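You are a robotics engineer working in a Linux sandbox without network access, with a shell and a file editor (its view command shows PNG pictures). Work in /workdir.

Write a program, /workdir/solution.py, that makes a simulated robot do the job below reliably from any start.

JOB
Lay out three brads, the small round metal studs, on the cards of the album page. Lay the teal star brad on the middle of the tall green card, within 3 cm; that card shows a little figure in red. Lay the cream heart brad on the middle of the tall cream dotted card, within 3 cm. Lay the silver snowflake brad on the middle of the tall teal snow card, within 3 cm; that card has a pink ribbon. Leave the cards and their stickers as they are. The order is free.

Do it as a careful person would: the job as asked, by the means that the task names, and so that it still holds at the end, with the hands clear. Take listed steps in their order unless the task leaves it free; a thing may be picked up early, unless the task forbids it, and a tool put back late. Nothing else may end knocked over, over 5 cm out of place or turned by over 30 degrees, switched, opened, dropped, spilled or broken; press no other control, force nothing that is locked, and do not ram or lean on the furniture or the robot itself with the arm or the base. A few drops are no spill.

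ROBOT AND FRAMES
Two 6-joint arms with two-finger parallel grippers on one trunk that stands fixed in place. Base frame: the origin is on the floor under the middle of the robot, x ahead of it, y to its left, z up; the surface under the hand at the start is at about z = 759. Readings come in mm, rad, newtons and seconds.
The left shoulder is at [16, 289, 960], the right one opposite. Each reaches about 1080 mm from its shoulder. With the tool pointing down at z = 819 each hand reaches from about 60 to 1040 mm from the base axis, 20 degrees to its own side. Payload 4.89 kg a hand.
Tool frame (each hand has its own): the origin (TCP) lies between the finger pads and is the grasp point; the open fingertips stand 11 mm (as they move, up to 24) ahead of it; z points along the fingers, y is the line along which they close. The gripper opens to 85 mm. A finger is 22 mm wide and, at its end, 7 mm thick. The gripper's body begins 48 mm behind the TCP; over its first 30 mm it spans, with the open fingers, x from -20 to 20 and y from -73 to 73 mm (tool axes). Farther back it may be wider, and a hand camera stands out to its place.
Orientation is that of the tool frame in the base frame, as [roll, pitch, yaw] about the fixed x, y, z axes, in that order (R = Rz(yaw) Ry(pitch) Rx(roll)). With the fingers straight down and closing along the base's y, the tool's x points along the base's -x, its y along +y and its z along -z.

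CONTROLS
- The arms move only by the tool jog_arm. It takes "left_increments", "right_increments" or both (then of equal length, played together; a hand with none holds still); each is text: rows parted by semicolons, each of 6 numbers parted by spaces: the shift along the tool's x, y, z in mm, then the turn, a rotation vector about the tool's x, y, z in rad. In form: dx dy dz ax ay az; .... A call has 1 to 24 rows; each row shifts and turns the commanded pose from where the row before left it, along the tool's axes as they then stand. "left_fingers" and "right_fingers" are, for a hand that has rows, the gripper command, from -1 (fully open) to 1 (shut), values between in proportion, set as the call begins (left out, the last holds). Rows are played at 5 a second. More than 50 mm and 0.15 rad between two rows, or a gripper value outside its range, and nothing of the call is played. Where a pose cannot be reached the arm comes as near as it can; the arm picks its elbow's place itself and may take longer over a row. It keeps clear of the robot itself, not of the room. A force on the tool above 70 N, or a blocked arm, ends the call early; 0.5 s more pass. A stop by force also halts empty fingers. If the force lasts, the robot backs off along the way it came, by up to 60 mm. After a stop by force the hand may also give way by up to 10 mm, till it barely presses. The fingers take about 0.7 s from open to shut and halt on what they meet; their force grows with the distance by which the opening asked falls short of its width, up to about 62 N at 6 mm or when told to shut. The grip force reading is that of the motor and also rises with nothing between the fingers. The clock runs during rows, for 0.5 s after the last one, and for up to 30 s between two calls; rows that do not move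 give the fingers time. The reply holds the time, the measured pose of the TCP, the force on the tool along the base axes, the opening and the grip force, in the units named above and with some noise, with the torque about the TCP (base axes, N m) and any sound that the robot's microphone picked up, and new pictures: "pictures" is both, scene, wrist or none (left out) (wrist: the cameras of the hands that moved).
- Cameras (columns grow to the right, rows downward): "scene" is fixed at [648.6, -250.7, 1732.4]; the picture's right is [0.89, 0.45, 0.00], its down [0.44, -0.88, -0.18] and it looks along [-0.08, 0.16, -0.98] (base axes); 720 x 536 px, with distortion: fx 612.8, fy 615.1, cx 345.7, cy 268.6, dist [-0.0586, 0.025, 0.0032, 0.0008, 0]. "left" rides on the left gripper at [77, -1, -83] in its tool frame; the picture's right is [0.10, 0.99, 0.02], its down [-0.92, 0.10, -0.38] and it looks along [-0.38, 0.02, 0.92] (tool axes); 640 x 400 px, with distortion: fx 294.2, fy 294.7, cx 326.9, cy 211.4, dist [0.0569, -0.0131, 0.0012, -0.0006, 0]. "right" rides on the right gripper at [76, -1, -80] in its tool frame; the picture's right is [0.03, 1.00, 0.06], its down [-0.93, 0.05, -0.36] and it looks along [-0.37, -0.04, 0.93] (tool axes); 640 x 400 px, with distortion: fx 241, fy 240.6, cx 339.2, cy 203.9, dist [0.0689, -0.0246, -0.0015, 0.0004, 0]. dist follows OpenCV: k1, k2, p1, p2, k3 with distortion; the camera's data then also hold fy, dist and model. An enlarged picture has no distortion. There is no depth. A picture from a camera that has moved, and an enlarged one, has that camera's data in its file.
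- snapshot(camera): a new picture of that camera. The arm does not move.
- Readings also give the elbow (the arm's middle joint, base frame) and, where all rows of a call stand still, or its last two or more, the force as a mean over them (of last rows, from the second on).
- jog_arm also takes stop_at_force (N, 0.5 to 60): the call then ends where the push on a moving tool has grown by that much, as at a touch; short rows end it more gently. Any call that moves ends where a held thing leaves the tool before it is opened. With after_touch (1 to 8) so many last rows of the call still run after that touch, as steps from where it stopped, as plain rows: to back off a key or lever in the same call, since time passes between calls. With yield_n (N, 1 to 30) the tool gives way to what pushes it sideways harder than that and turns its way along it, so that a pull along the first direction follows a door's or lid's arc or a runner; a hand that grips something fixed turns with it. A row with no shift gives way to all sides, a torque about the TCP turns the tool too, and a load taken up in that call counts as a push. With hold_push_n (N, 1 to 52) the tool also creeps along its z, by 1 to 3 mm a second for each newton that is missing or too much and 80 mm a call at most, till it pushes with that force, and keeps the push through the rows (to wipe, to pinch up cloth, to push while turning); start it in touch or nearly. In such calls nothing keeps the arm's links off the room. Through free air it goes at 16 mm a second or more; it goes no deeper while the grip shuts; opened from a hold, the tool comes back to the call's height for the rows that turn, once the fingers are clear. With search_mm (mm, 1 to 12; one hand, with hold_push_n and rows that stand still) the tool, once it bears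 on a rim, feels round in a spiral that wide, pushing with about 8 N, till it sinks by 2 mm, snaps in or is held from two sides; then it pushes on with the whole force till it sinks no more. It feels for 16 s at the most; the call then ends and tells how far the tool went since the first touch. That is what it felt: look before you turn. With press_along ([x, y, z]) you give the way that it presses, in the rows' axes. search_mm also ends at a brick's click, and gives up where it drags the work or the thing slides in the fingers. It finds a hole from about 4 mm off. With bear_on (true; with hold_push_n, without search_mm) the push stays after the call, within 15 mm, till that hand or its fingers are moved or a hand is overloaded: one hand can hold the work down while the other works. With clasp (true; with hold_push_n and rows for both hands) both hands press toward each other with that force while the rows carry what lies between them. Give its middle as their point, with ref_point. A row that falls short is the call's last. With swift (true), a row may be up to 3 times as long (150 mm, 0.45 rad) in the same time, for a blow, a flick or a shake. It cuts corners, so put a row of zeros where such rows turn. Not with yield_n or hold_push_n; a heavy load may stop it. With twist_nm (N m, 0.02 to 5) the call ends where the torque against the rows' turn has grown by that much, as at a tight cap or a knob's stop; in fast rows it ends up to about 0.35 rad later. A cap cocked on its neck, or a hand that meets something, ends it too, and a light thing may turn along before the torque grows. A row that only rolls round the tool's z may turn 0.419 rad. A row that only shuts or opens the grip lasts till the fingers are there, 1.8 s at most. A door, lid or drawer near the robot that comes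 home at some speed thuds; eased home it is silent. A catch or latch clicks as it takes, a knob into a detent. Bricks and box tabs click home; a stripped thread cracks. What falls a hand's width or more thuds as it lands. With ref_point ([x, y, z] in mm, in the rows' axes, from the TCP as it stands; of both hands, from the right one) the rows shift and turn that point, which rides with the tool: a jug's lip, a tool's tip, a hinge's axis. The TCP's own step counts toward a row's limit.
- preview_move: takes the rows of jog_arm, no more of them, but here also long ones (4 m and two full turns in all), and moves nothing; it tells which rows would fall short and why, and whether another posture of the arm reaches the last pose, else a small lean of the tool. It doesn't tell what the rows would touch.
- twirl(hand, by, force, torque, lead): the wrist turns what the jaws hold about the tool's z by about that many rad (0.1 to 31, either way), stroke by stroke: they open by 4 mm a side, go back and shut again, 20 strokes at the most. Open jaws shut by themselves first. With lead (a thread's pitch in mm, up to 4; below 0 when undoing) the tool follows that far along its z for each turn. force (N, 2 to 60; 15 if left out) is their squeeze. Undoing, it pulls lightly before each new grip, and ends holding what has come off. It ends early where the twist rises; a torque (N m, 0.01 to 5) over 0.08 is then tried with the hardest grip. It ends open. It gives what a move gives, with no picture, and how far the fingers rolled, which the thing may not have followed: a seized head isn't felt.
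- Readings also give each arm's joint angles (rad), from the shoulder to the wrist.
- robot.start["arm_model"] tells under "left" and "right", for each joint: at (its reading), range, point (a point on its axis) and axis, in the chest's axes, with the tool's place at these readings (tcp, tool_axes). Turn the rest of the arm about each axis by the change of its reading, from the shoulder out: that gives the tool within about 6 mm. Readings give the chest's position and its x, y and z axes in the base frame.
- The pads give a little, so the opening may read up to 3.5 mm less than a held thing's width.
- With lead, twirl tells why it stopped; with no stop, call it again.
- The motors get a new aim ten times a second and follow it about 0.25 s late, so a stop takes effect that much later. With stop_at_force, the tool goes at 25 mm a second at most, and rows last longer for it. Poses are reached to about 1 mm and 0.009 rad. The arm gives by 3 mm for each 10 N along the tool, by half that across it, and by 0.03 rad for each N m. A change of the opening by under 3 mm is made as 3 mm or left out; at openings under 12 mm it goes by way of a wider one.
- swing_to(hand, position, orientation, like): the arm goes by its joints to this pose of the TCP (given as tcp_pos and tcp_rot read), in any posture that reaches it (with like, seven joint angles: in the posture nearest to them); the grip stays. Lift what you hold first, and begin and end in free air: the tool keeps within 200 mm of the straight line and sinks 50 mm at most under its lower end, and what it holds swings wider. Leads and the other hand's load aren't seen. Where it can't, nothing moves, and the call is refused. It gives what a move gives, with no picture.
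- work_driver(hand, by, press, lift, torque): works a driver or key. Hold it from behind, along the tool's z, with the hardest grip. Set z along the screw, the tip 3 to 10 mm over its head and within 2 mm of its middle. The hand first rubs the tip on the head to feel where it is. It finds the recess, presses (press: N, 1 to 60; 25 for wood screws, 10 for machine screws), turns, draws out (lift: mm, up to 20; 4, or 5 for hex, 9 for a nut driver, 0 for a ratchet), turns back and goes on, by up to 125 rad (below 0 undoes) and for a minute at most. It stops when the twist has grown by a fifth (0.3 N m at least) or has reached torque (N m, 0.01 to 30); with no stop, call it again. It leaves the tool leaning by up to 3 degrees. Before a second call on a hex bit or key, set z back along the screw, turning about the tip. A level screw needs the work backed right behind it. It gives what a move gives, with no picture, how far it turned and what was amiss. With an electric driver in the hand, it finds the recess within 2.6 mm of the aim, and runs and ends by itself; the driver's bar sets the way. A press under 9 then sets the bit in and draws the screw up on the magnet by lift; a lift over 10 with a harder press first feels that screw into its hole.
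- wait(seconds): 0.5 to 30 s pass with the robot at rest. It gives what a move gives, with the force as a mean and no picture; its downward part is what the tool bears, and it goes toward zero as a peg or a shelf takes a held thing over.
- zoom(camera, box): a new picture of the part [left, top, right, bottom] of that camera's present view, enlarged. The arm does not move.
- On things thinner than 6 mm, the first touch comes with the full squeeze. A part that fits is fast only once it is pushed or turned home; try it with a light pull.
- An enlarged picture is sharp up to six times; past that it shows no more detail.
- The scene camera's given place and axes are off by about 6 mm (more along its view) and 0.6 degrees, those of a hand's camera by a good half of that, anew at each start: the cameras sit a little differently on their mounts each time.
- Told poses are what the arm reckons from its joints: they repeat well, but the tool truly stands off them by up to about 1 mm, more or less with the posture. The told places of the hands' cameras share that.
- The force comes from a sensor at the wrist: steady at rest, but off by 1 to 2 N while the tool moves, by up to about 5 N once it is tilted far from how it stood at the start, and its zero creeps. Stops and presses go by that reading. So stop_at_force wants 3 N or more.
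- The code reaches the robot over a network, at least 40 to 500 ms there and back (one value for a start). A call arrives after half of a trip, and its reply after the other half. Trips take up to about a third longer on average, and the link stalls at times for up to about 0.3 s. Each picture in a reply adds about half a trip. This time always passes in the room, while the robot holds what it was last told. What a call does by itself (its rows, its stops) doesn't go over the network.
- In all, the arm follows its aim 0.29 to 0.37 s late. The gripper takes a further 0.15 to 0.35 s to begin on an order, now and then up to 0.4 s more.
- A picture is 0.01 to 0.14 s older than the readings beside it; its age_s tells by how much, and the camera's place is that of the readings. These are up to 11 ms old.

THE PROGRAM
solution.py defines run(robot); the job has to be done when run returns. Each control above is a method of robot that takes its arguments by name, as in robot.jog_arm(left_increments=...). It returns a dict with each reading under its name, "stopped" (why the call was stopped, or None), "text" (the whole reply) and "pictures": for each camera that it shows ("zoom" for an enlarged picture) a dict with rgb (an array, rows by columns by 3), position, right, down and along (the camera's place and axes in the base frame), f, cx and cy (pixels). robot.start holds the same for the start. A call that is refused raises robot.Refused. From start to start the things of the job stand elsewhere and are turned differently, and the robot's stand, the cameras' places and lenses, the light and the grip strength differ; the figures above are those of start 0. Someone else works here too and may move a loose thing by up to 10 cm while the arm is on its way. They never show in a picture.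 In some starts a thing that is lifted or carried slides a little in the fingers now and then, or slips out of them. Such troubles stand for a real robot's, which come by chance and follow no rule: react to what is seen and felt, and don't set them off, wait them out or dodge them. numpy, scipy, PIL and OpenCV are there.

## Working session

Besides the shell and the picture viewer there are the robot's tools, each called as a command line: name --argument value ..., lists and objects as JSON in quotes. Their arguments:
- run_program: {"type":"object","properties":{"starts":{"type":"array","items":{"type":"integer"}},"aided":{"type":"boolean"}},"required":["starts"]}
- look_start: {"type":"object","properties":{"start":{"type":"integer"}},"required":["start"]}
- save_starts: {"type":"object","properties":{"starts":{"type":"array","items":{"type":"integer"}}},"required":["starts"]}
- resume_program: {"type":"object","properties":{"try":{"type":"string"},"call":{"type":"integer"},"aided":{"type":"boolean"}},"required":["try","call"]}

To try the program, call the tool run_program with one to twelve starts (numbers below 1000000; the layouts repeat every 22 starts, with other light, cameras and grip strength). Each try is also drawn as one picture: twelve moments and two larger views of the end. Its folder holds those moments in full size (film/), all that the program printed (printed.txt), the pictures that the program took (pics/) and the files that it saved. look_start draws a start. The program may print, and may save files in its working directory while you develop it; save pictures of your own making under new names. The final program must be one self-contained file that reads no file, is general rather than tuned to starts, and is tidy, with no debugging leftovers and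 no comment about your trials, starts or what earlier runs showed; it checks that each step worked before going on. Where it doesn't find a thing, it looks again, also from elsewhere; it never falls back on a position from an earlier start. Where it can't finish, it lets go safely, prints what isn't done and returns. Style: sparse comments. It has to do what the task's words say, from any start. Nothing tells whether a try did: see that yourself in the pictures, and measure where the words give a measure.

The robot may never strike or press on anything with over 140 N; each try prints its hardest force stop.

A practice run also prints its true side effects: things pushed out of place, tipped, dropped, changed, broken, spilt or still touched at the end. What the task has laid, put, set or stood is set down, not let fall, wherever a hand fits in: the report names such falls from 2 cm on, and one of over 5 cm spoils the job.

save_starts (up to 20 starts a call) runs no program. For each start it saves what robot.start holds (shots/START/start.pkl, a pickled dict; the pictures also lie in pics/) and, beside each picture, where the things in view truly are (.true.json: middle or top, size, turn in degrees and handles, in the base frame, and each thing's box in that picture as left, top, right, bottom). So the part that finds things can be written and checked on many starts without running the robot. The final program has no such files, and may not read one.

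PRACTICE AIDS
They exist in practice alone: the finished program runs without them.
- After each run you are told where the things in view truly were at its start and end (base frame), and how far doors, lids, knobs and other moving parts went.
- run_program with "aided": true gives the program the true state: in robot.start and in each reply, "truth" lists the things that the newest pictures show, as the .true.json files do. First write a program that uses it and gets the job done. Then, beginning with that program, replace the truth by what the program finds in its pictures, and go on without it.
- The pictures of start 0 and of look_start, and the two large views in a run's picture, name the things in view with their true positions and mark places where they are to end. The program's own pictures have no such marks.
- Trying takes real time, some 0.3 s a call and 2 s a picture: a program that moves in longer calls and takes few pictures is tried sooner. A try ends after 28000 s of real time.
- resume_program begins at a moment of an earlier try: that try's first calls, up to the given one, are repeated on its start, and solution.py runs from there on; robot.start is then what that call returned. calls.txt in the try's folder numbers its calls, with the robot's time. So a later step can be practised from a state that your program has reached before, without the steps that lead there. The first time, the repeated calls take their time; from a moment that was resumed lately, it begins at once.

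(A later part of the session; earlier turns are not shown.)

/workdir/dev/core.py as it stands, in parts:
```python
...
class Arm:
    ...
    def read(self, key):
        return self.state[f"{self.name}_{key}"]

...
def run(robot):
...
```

```bash
cd /workdir && grep -n -B14 -A14 "rim 0.37" runs/024_start12/log.txt | cut -c1-200
```

```text
92-69 132.6 left 6 [636.8, 61.8, 958.3] [-3.14, 0.0, 3.136] [0.0, 0.4, -0.9] 26.9 0.0 
93-  yaw 0.35 room 28 lean 0.00
94-70 136.1 left 14 [636.3, 60.7, 958.2] [3.14, 0.005, 1.573] [0.2, 0.6, -0.6] 26.9 0.0 
95-  brads 71 left teal star brad | star 0.79 [634.2  65.9] err [-1.8  4.9]
96-72 141.9 left 24 [635.9, 60.5, 958.0] [3.14, 0.0, -1.693] [0.1, 0.2, -0.6] 26.9 0.0 
97-73 143.0 left 2 [635.9, 60.5, 958.0] [3.14, 0.0, -1.569] [0.2, 0.6, -0.4] 26.9 0.1 
98-  brads 74 left teal star brad | star 0.94 [637.8  56.7] err [ 1.8 -4.3]
99-  prong [636.   61.3] 108 ERR [-0.   0.3] 0
100-  yaw 0.00 room 35 lean 0.00
101-  grip 0 shift 7
102-   TRUTH teal star brad [606.0, 105.0, 762.0] -77.0 0
103-75 147.8 left 19 [643.8, 62.0, 801.0] [3.141, 0.0, -3.136] [-0.2, 0.2, -0.1] 26.9 0.0 
104-76 150.8 left 21 [644.1, 62.2, 783.1] [3.141, 0.0, -3.136] [-0.3, 0.2, 0.6] 26.9 0.0 stopped in row 12 (left hand): the force on the tool changed by as muc
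105-77 151.9 left 12 [644.1, 62.2, 783.1] [3.141, 0.0, -3.136] [-0.3, 0.4, 0.6] 26.9 0.1 stopped in row 3 (left hand): the force on the tool changed by as much
106:  rim 0.37
107-79 154.0 left 6 [643.2, 62.4, 958.0] [3.141, 0.0, -3.136] [-0.3, 0.2, -0.9] 26.9 0.2 
108-  yaw 0.35 room 28 lean 0.00
109-80 157.5 left 14 [636.1, 60.8, 957.7] [3.139, 0.0, -1.573] [-0.1, 0.6, 0.0] 26.9 0.0 
110-  brads 81 left teal star brad
111-  brads 82 left teal star brad | star 0.88 [608.  100.1] err [ 2.  -4.9] | heart 0.92 [555.2  11.3] err [ 1.2 -4.7]
112-83 159.7 left 3 [608.1, 99.7, 958.3] [-3.138, 0.005, -1.573] [0.1, 0.0, -0.6] 26.9 0.0 
113-  brads 84 left teal star brad | star 0.92 [607.6 100.1] err [ 1.6 -4.9]
114-85 165.4 left 24 [607.6, 100.2, 958.6] [3.14, 0.006, 1.689] [-0.2, 0.2, -0.9] 26.9 0.0 
115-86 166.6 left 2 [607.6, 100.2, 958.6] [3.14, 0.005, 1.573] [0.1, 0.5, -0.5] 26.9 0.0 
116-  brads 87 left teal star brad | star 0.84 [604.4 108.9] err [-1.6  3.9]
117-  prong [606.  104.5] 102 ERR [-0.  -0.5] -1
118-  yaw -0.18 room 35 lean 0.00
119-  grip 170 shift -7
120-88 170.9 left 17 [599.5, 106.3, 801.3] [3.142, 0.002, 2.961] [-0.2, 0.2, -0.2] 26.9 0.0 
```

```bash
cd /workdir && cp dev/core.py dev/core_v5.py && python - <<'E'
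import ast,re
src=open('dev/core.py').read()
t=ast.parse(src)
names=set()
for n in ast.walk(t):
    if isinstance(n,(ast.FunctionDef,ast.ClassDef)): names.add(n.name)
    if isinstance(n,ast.Name) and isinstance(n.ctx,ast.Store): names.add(n.id)
    if isinstance(n,ast.Attribute) and isinstance(n.ctx,ast.Store): names.add(n.attr)
    if isinstance(n,ast.arg): names.add(n.arg)
for k in sorted(names):
    if len(re.findall(r'\b'+k+r'\b',src))<2: print('unused',k)
print(max(len(l) for l in src.split('\n')))
for i,l in enumerate(src.split('\n')):
    if len(l)>120: print(i+1,len(l))
E
grep -n "#" dev/core.py; cp dev/core.py solution.py
```

```text
120
9:TIP = 23.5                # fingertips ahead of the TCP when nearly shut
10:HIGH, LOW = 175.0, 18.0   # fingertips over the surface: above the bottles, and above the flat things
11:LEVEL_DOUBT = 22.0        # of a level that was only seen, not felt
13:TILTS = (-0.85, 1.1)      # as far as the camera and the wrist clear the table
14:CARD_HEIGHT = 1.7         # fingertips that stand higher than this over the mat are on a sticker
15:SHIFT = 7.0               # how far off the middle of the pads a brad may be gripped
17:GRIP_OPENING = 12.0       # a full squeeze can shoot a domed head out from between the fingers
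22:MARGIN = 35.0             # room wished for between the hand and tall things
26:# The hand as balls in the tool frame: x, y, z, radius.
57:# ---------------------------------------------------------------- what the things look like
166:# ---------------------------------------------------------------- pictures
393:# ---------------------------------------------------------------- the arms
508:# ---------------------------------------------------------------- the job
523:        self.slants = np.array([0.0, 0.45, -0.45])   # after a setback the hand looks from another angle
```

run_program --starts '[102,103,104,106]'

```text
start 102: the program ran to its end; ended at 185 s after 107 calls; force stops 0; side effects: none; picture: runs/025_start102/film.png
truly, at the start (base frame, mm): teal star brad middle [626.0, -16.0, 755.0], turned 5.0 degrees; green mouse card middle [723.0, 111.0, 753.0], turned -86.0 degrees; cream heart brad middle [558.0, 43.0, 755.0], turned 0.0 degrees; cream dotted card middle [878.0, 128.0, 753.0], turned -86.0 degrees; silver snowflake brad middle [607.0, -137.0, 755.0], turned 142.0 degrees; teal snow card middle [899.0, -79.0, 753.0], turned -86.0 degrees; dark grey cap middle [803.0, -242.0, 834.0], turned -86.0 degrees; white paint cap middle [640.0, -333.0, 832.0], turned -63.0 degrees; grey paint bottle middle [803.0, -242.0, 795.0], turned -86.0 degrees; red tip cap middle [749.0, -75.0, 876.0], turned -86.0 degrees; zigzag border cutout middle [720.0, -215.0, 754.0], turned -86.0 degrees; green paint bottle middle [640.0, -333.0, 793.0], turned -63.0 degrees; masking tape roll middle [611.0, 213.0, 762.0], turned -86.0 degrees; white paper label middle [766.0, -235.0, 753.0], turned -86.0 degrees; blue bell cutout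 middle [748.0, -192.0, 753.0], turned -86.0 degrees; large backing scrap middle [742.0, -188.0, 753.0], turned -86.0 degrees
truly, at the end (base frame, mm): teal star brad middle [725.0, 118.0, 756.0], turned -1.0 degrees; green mouse card middle [723.0, 111.0, 753.0], turned -86.0 degrees; cream heart brad middle [884.0, 137.0, 756.0], turned 0.0 degrees; cream dotted card middle [878.0, 128.0, 753.0], turned -86.0 degrees; silver snowflake brad middle [901.0, -80.0, 756.0], turned 178.0 degrees; teal snow card middle [899.0, -79.0, 753.0], turned -86.0 degrees; inner red case latch middle [564.0, 425.0, 774.0], turned to -0.0 degrees (shut 0.0, open 80.0); white paint cap middle [640.0, -333.0, 832.0], turned -63.0 degrees; circle punch lever middle [614.0, -447.0, 810.0], turned to -15.0 degrees (shut -15.0, open 1.0); circle punch ram middle [614.0, -448.0, 788.0], slid to -13.6 (shut -14.0, open 2.0); green paint bottle middle [640.0, -333.0, 793.0], turned -63.0 degrees; masking tape roll middle [611.0, 213.0, 762.0], turned -86.0 degrees; yellow circle punch middle [614.0, -446.0, 777.0], turned -21.0 degrees
truly, parts that move: inner red case latch turns from 0 (shut) to 80 (open) degrees: -0 at the start, -0 to -0 on the way, -0 at the end; circle punch lever turns from -15 (shut) to 1 (open) degrees: -15 at the start, -15 to -15 on the way, -15 at the end; teal star brad long prong turns from 0 (shut) to 90 (open) degrees: 90 at the start, 90 to 90.5 on the way, 90.5 at the end; cream heart brad long prong turns from 0 (shut) to 90 (open) degrees: 90 at the start, 90 to 91.2 on the way, 91.2 at the end; cream heart brad short prong turns from 0 (shut) to 90 (open) degrees: 90 at the start, 90 to 90.1 on the way, 90.1 at the end; circle punch ram slides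 from -14 (shut) to 2 (open) mm: -13.6 at the start, -13.6 to -13.6 on the way, -13.6 at the end; teal star brad short prong turns from 0 (shut) to 90 (open) degrees: 90 at the start, 90 to 91.1 on the way, 91.1 at the end; silver snowflake brad long prong turns from 0 (shut) to 90 (open) degrees: 90 at the start, 90 to 90.7 on the way, 90.7 at the end
The teal star brad lies on the middle of the green card.
The cream heart brad lies on the middle of the cream dotted card.
The silver snowflake brad lies on the middle of the teal snow card.

start 103: the program ran to its end; ended at 172 s after 106 calls; force stops 0; side effects: none; picture: runs/025_start103/film.png
truly, at the start (base frame, mm): teal star brad middle [577.0, 62.0, 766.0], turned 101.0 degrees; green mouse card middle [675.0, 212.0, 764.0], turned -85.0 degrees; cream heart brad middle [603.0, -65.0, 766.0], turned -115.0 degrees; cream dotted card middle [830.0, 235.0, 764.0], turned -85.0 degrees; silver snowflake brad middle [551.0, -36.0, 766.0], turned -75.0 degrees; teal snow card middle [857.0, 29.0, 764.0], turned -85.0 degrees; white paint cap middle [605.0, -236.0, 843.0], turned -104.0 degrees; red tip cap middle [708.0, 28.0, 886.0], turned -85.0 degrees; green paint bottle middle [605.0, -236.0, 804.0], turned -104.0 degrees; small frosted pot middle [654.0, 373.0, 777.0], turned -85.0 degrees; tiny holly cutout middle [662.0, 343.0, 763.0], turned -85.0 degrees; dark grey cap middle [767.0, -138.0, 845.0], turned -85.0 degrees; frosted snowflake middle [643.0, -72.0, 763.0], turned -85.0 degrees; gingham paper scrap middle [694.0, 400.0, 763.0], turned -85.0 degrees; masking tape roll middle [560.0, 310.0, 773.0], turned -85.0 degrees; zigzag border cutout middle [683.0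, -114.0, 764.0], turned -85.0 degrees
truly, at the end (base frame, mm): teal star brad middle [676.0, 212.0, 767.0], turned 153.0 degrees; green mouse card middle [676.0, 212.0, 764.0], turned -85.0 degrees; cream heart brad middle [836.0, 235.0, 767.0], turned 157.0 degrees; cream dotted card middle [830.0, 235.0, 764.0], turned -85.0 degrees; silver snowflake brad middle [867.0, 26.0, 767.0], turned -4.0 degrees; teal snow card middle [858.0, 28.0, 764.0], turned -85.0 degrees; circle punch lever middle [595.0, -367.0, 821.0], turned to -15.0 degrees (shut -15.0, open 1.0); white paint cap middle [605.0, -236.0, 843.0], turned -104.0 degrees; masking tape roll middle [560.0, 310.0, 773.0], turned -85.0 degrees; circle punch ram middle [595.0, -368.0, 799.0], slid to -13.6 (shut -14.0, open 2.0); inner red case latch middle [500.0, 517.0, 786.0], turned to -0.0 degrees (shut 0.0, open 80.0); yellow circle punch middle [594.0, -366.0, 787.0], turned 51.0 degrees; green paint bottle middle [605.0, -236.0, 804.0], turned -104.0 degrees; white foam dot middle [552.0, 181.0, 764.0], turned -85.0 degrees; small frosted pot middle [654.0, 373.0, 777.0], turned -85.0 degrees; tiny holly cutout middle [662.0, 343.0, 763.0], turned -85.0 degrees
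truly, parts that move: circle punch lever turns from -15 (shut) to 1 (open) degrees: -15 at the start, -15 to -15 on the way, -15 at the end; inner red case latch turns from 0 (shut) to 80 (open) degrees: -0 at the start, -0 to -0 on the way, -0 at the end; circle punch ram slides from -14 (shut) to 2 (open) mm: -13.6 at the start, -13.6 to -13.6 on the way, -13.6 at the end; teal star brad long prong turns from 0 (shut) to 90 (open) degrees: 90 at the start, 90 to 90.4 on the way, 90.4 at the end; teal star brad short prong turns from 0 (shut) to 90 (open) degrees: 90 at the start, 90 to 90.6 on the way, 90.6 at the end; silver snowflake brad short prong turns from 0 (shut) to 90 (open) degrees: 90 at the start, 90 to 90.5 on the way, 90.5 at the end; cream heart brad short prong turns from 0 (shut) to 90 (open) degrees: 90 at the start, 90 to 90.4 on the way, 90.4 at the end; cream heart brad long prong turns from 0 (shut) to 90 (open) degrees: 90 at the start, 90 to 90.7 on the way, 90.7 at the end
The teal star brad lies on the middle of the green card.
The cream heart brad lies on the middle of the cream dotted card.
The silver snowflake brad lies on the middle of the teal snow card.

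start 104: the program ran to its end; ended at 244 s after 128 calls; force stops 0; side effects: none; picture: runs/025_start104/film.png
truly, at the start (base frame, mm): teal star brad middle [616.0, -55.0, 772.0], turned 123.0 degrees; green mouse card middle [709.0, 131.0, 770.0], turned -84.0 degrees; cream heart brad middle [557.0, -114.0, 772.0], turned -130.0 degrees; cream dotted card middle [864.0, 155.0, 770.0], turned -84.0 degrees; silver snowflake brad middle [572.0, -20.0, 772.0], turned -7.0 degrees; teal snow card middle [893.0, -51.0, 770.0], turned -84.0 degrees; masking tape roll middle [593.0, 228.0, 779.0], turned -84.0 degrees; white paint cap middle [695.0, -311.0, 850.0], turned -57.0 degrees; red tip cap middle [743.0, -53.0, 893.0], turned -84.0 degrees; white foam dot middle [586.0, 99.0, 771.0], turned -84.0 degrees; frosted snowflake middle [679.0, -154.0, 770.0], turned -84.0 degrees; green paint bottle middle [695.0, -311.0, 810.0], turned -57.0 degrees; small frosted pot middle [686.0, 292.0, 783.0], turned -84.0 degrees; yellow square cutout middle [704.0, -139.0, 770.0], turned -84.0 degrees; zigzag border cutout middle [719.0, -194.0, 770.0], turned -84.0 degrees; white glue bottle middle [743.0, -53.0, 834.0], turned -84.0 degrees
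truly, at the end (base frame, mm): teal star brad middle [711.0, 129.0, 773.0], turned 177.0 degrees; green mouse card middle [709.0, 131.0, 770.0], turned -84.0 degrees; cream heart brad middle [863.0, 154.0, 773.0], turned -165.0 degrees; cream dotted card middle [864.0, 155.0, 770.0], turned -84.0 degrees; silver snowflake brad middle [894.0, -48.0, 773.0], turned 26.0 degrees; teal snow card middle [893.0, -51.0, 770.0], turned -84.0 degrees; inner red case latch middle [530.0, 433.0, 793.0], turned to -0.0 degrees (shut 0.0, open 80.0); masking tape roll middle [593.0, 228.0, 779.0], turned -84.0 degrees; white paint cap middle [695.0, -311.0, 850.0], turned -57.0 degrees; white foam dot middle [586.0, 99.0, 771.0], turned -84.0 degrees; circle punch lever middle [693.0, -405.0, 828.0], turned to -15.0 degrees (shut -15.0, open 1.0); green paint bottle middle [695.0, -311.0, 810.0], turned -57.0 degrees
truly, parts that move: inner red case latch turns from 0 (shut) to 80 (open) degrees: -0 at the start, -0 to -0 on the way, -0 at the end; circle punch lever turns from -15 (shut) to 1 (open) degrees: -15 at the start, -15 to -15 on the way, -15 at the end; outer red case latch turns from 0 (shut) to 80 (open) degrees: -0 at the start, -0 to -0 on the way, -0 at the end; silver snowflake brad long prong turns from 0 (shut) to 90 (open) degrees: 90 at the start, 90 to 90 on the way, 90 at the end; teal star brad long prong turns from 0 (shut) to 90 (open) degrees: 90 at the start, 90 to 90.4 on the way, 90.4 at the end; teal star brad short prong turns from 0 (shut) to 90 (open) degrees: 90 at the start, 90 to 91.1 on the way, 91.1 at the end; silver snowflake brad short prong turns from 0 (shut) to 90 (open) degrees: 90 at the start, 90 to 91.6 on the way, 91.6 at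 the end; cream heart brad short prong turns from 0 (shut) to 90 (open) degrees: 90 at the start, 90 to 91.1 on the way, 91.1 at the end
cream heart brad: the cream heart brad is not between the fingers
The teal star brad lies on the middle of the green card.
The cream heart brad lies on the middle of the cream dotted card.
The silver snowflake brad lies on the middle of the teal snow card.

start 106: the program ran to its end; ended at 221 s after 133 calls; force stops 0; side effects: none; picture: runs/025_start106/film.png
truly, at the start (base frame, mm): teal star brad middle [598.0, -105.0, 758.0], turned -128.0 degrees; green mouse card middle [698.0, 148.0, 756.0], turned -83.0 degrees; cream heart brad middle [566.0, -23.0, 758.0], turned 37.0 degrees; cream dotted card middle [852.0, 175.0, 756.0], turned -83.0 degrees; silver snowflake brad middle [636.0, -198.0, 758.0], turned 133.0 degrees; teal snow card middle [885.0, -31.0, 756.0], turned -83.0 degrees; white paint cap middle [659.0, -295.0, 835.0], turned -83.0 degrees; green paint bottle middle [659.0, -295.0, 796.0], turned -83.0 degrees; circle punch lever middle [649.0, -395.0, 813.0], turned to -15.0 degrees (shut -15.0, open 1.0); yellow circle punch middle [648.0, -394.0, 780.0], turned 34.0 degrees; frosted snowflake middle [673.0, -137.0, 756.0], turned -83.0 degrees; zigzag border cutout middle [714.0, -177.0, 756.0], turned -83.0 degrees; eraser middle [739.0, -338.0, 759.0], turned 22.0 degrees; yellow square cutout middle [697.0, -123.0, 756.0], turned -83.0 degrees; dark grey cap middle [799.0, -200.0, 837.0], turned -83.0 degrees; large backing scrap middle [734.0, -149.0, 756.0], turned -83.0 degrees
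truly, at the end (base frame, mm): teal star brad middle [694.0, 149.0, 759.0], turned -176.0 degrees; green mouse card middle [698.0, 148.0, 756.0], turned -83.0 degrees; cream heart brad middle [849.0, 176.0, 759.0], turned 2.0 degrees; cream dotted card middle [852.0, 175.0, 756.0], turned -83.0 degrees; silver snowflake brad middle [892.0, -36.0, 759.0], turned 172.0 degrees; teal snow card middle [885.0, -31.0, 756.0], turned -83.0 degrees; inner red case latch middle [511.0, 445.0, 779.0], turned to -0.0 degrees (shut 0.0, open 80.0); masking tape roll middle [581.0, 243.0, 765.0], turned -83.0 degrees; white paint cap middle [659.0, -295.0, 835.0], turned -83.0 degrees; circle punch lever middle [649.0, -395.0, 813.0], turned to -15.0 degrees (shut -15.0, open 1.0); circle punch ram middle [650.0, -396.0, 791.0], slid to -13.6 (shut -14.0, open 2.0); green paint bottle middle [659.0, -295.0, 796.0], turned -83.0 degrees; yellow circle punch middle [648.0, -394.0, 780.0], turned 34.0 degrees; white foam dot middle [575.0, 114.0, 756.0], turned -83.0 degrees; small frosted pot middle [673.0, 309.0, 769.0], turned -83.0 degrees
truly, parts that move: circle punch lever turns from -15 (shut) to 1 (open) degrees: -15 at the start, -15 to -15 on the way, -15 at the end; inner red case latch turns from 0 (shut) to 80 (open) degrees: -0 at the start, -0 to -0 on the way, -0 at the end; teal star brad long prong turns from 0 (shut) to 90 (open) degrees: 90 at the start, 90 to 90.2 on the way, 90.2 at the end; cream heart brad long prong turns from 0 (shut) to 90 (open) degrees: 90 at the start, 90 to 90.4 on the way, 90.4 at the end; cream heart brad short prong turns from 0 (shut) to 90 (open) degrees: 90 at the start, 90 to 90 on the way, 90 at the end; teal star brad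 short prong turns from 0 (shut) to 90 (open) degrees: 90 at the start, 90 to 90.3 on the way, 90.3 at the end; silver snowflake brad long prong turns from 0 (shut) to 90 (open) degrees: 90 at the start, 90 to 91.2 on the way, 91.2 at the end; silver snowflake brad short prong turns from 0 (shut) to 90 (open) degrees: 90 at the start, 90 to 90 on the way, 90 at the end
teal star brad: the teal star brad is not between the fingers
The teal star brad lies on the middle of the green card.
The cream heart brad lies on the middle of the cream dotted card.
The silver snowflake brad lies on the middle of the teal snow card.
```

View /workdir/runs/025_start104/film.png

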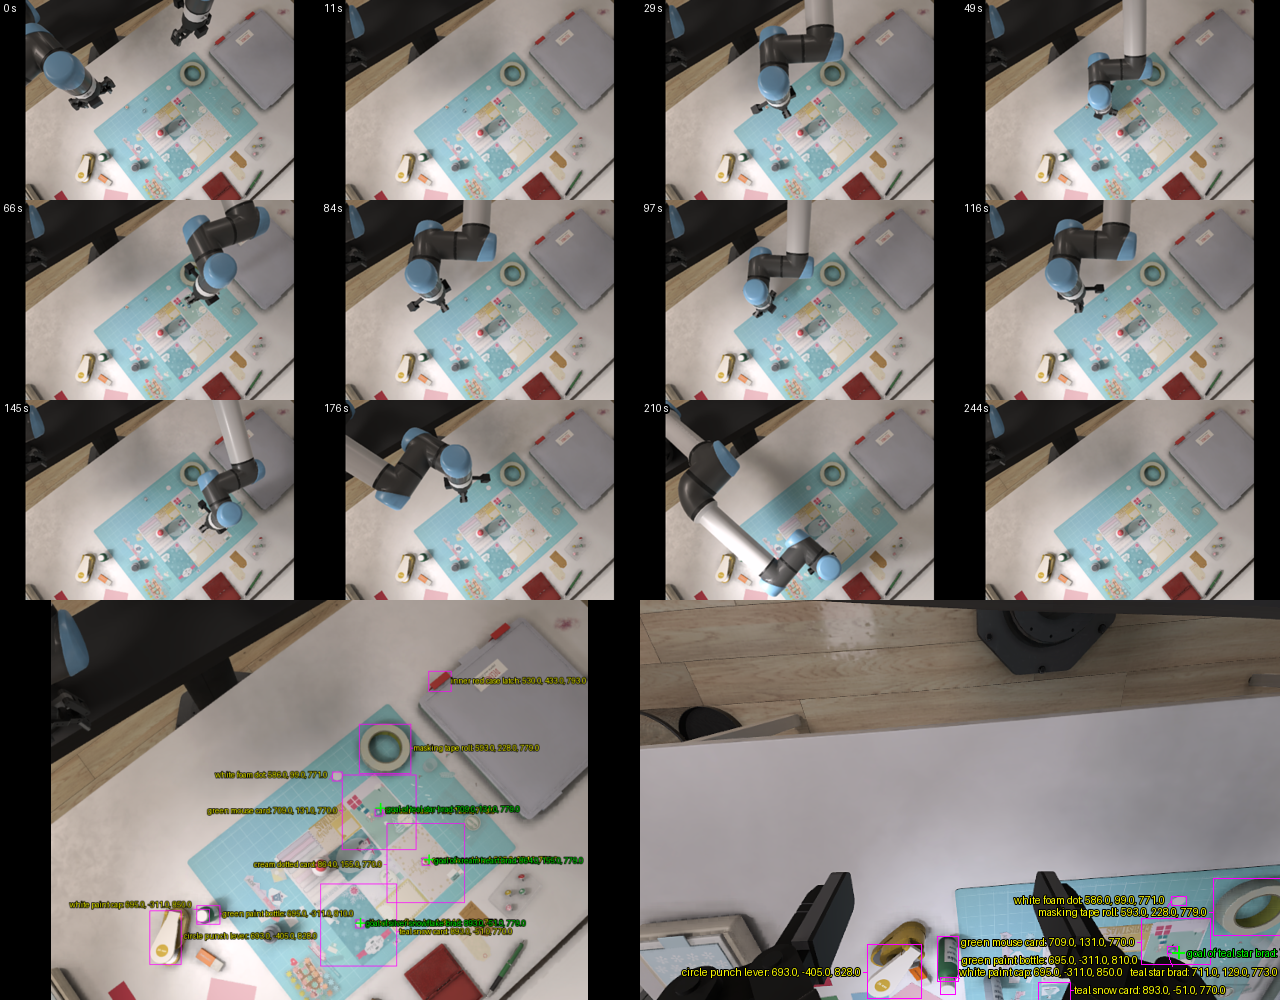

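```bash
cd /workdir && cmp dev/core.py solution.py && echo same; ls runs/025_start104 runs/025_start104/film; ls runs/025_start104/pics | head -80
```

```text
same
runs/025_start104:
calls.txt
film
film.png
pics
printed.txt
solution.py

runs/025_start104/film:
00_0s.png
01_11s.png
02_29s.png
03_49s.png
04_66s.png
05_84s.png
06_97s.png
07_116s.png
08_145s.png
09_176s.png
10_210s.png
11_244s.png
000_left.json
000_left.png
000_right.json
000_right.png
000_scene.json
000_scene.png
004_scene.json
004_scene.png
005_zoom.json
005_zoom.png
006_zoom.json
006_zoom.png
009_left.json
009_left.png
012_left.json
012_left.png
014_left.json
014_left.png
015_zoom.json
015_zoom.png
018_zoom.json
018_zoom.png
022_zoom.json
022_zoom.png
029_zoom.json
029_zoom.png
042_zoom.json
042_zoom.png
043_zoom.json
043_zoom.png
046_zoom.json
046_zoom.png
047_zoom.json
047_zoom.png
048_zoom.json
048_zoom.png
051_left.json
051_left.png
054_left.json
054_left.png
056_left.json
056_left.png
057_zoom.json
057_zoom.png
060_zoom.json
060_zoom.png
064_zoom.json
064_zoom.png
069_zoom.json
069_zoom.png
073_left.json
073_left.png
075_left.json
075_left.png
078_left.json
078_left.png
079_zoom.json
079_zoom.png
081_zoom.json
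081_zoom.png
082_zoom.json
082_zoom.png
085_zoom.json
085_zoom.png
089_zoom.json
089_zoom.png
094_zoom.json
094_zoom.png
107_zoom.json
107_zoom.png
108_zoom.json
108_zoom.png
110_zoom.json
110_zoom.png
111_zoom.json
111_zoom.png
114_right.json
114_right.png
116_right.json
116_right.png
```

```bash
cd /workdir && ls runs/025_start106/pics | grep png | head -24 | tr '\n' ' '; python - <<'E'
import cv2,numpy as np,glob
def row(run,ns):
    out=[]
    for n in ns:
        f=glob.glob(f'runs/{run}/pics/{n:03d}_zoom.png')
        im=cv2.resize(cv2.imread(f[0]),(320,300)) if f else np.zeros((300,320,3),np.uint8)
        cv2.putText(im,f'{run[-3:]}:{n}',(4,18),0,0.6,(0,0,255),2);out.append(im)
    return np.hstack(out)
z=sorted(int(f.split('/')[-1][:3]) for f in glob.glob('runs/025_start106/pics/*_zoom.png'))
print(z)
cv2.imwrite('/tmp/a.png',np.vstack([row('025_start104',[64,69,81,82]),row('025_start106',z[4:8]),row('025_start106',z[8:12])]))
E
```

```text
000_left.png 000_right.png 000_scene.png 005_scene.png 006_zoom.png 007_zoom.png 009_zoom.png 011_left.png 014_left.png 016_left.png 017_zoom.png 020_zoom.png 024_zoom.png 029_zoom.png 033_left.png 035_left.png 037_left.png 038_zoom.png 041_zoom.png 042_zoom.png 044_zoom.png 048_zoom.png 055_zoom.png 068_zoom.png [6, 7, 9, 17, 20, 24, 29, 38, 41, 42, 44, 48, 55, 68, 69, 72, 80, 83, 87, 93, 107, 108, 110, 111, 112, 113, 115, 122, 125, 128, 133, 146, 147, 150, 151, 154, 155, 158, 159]
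```

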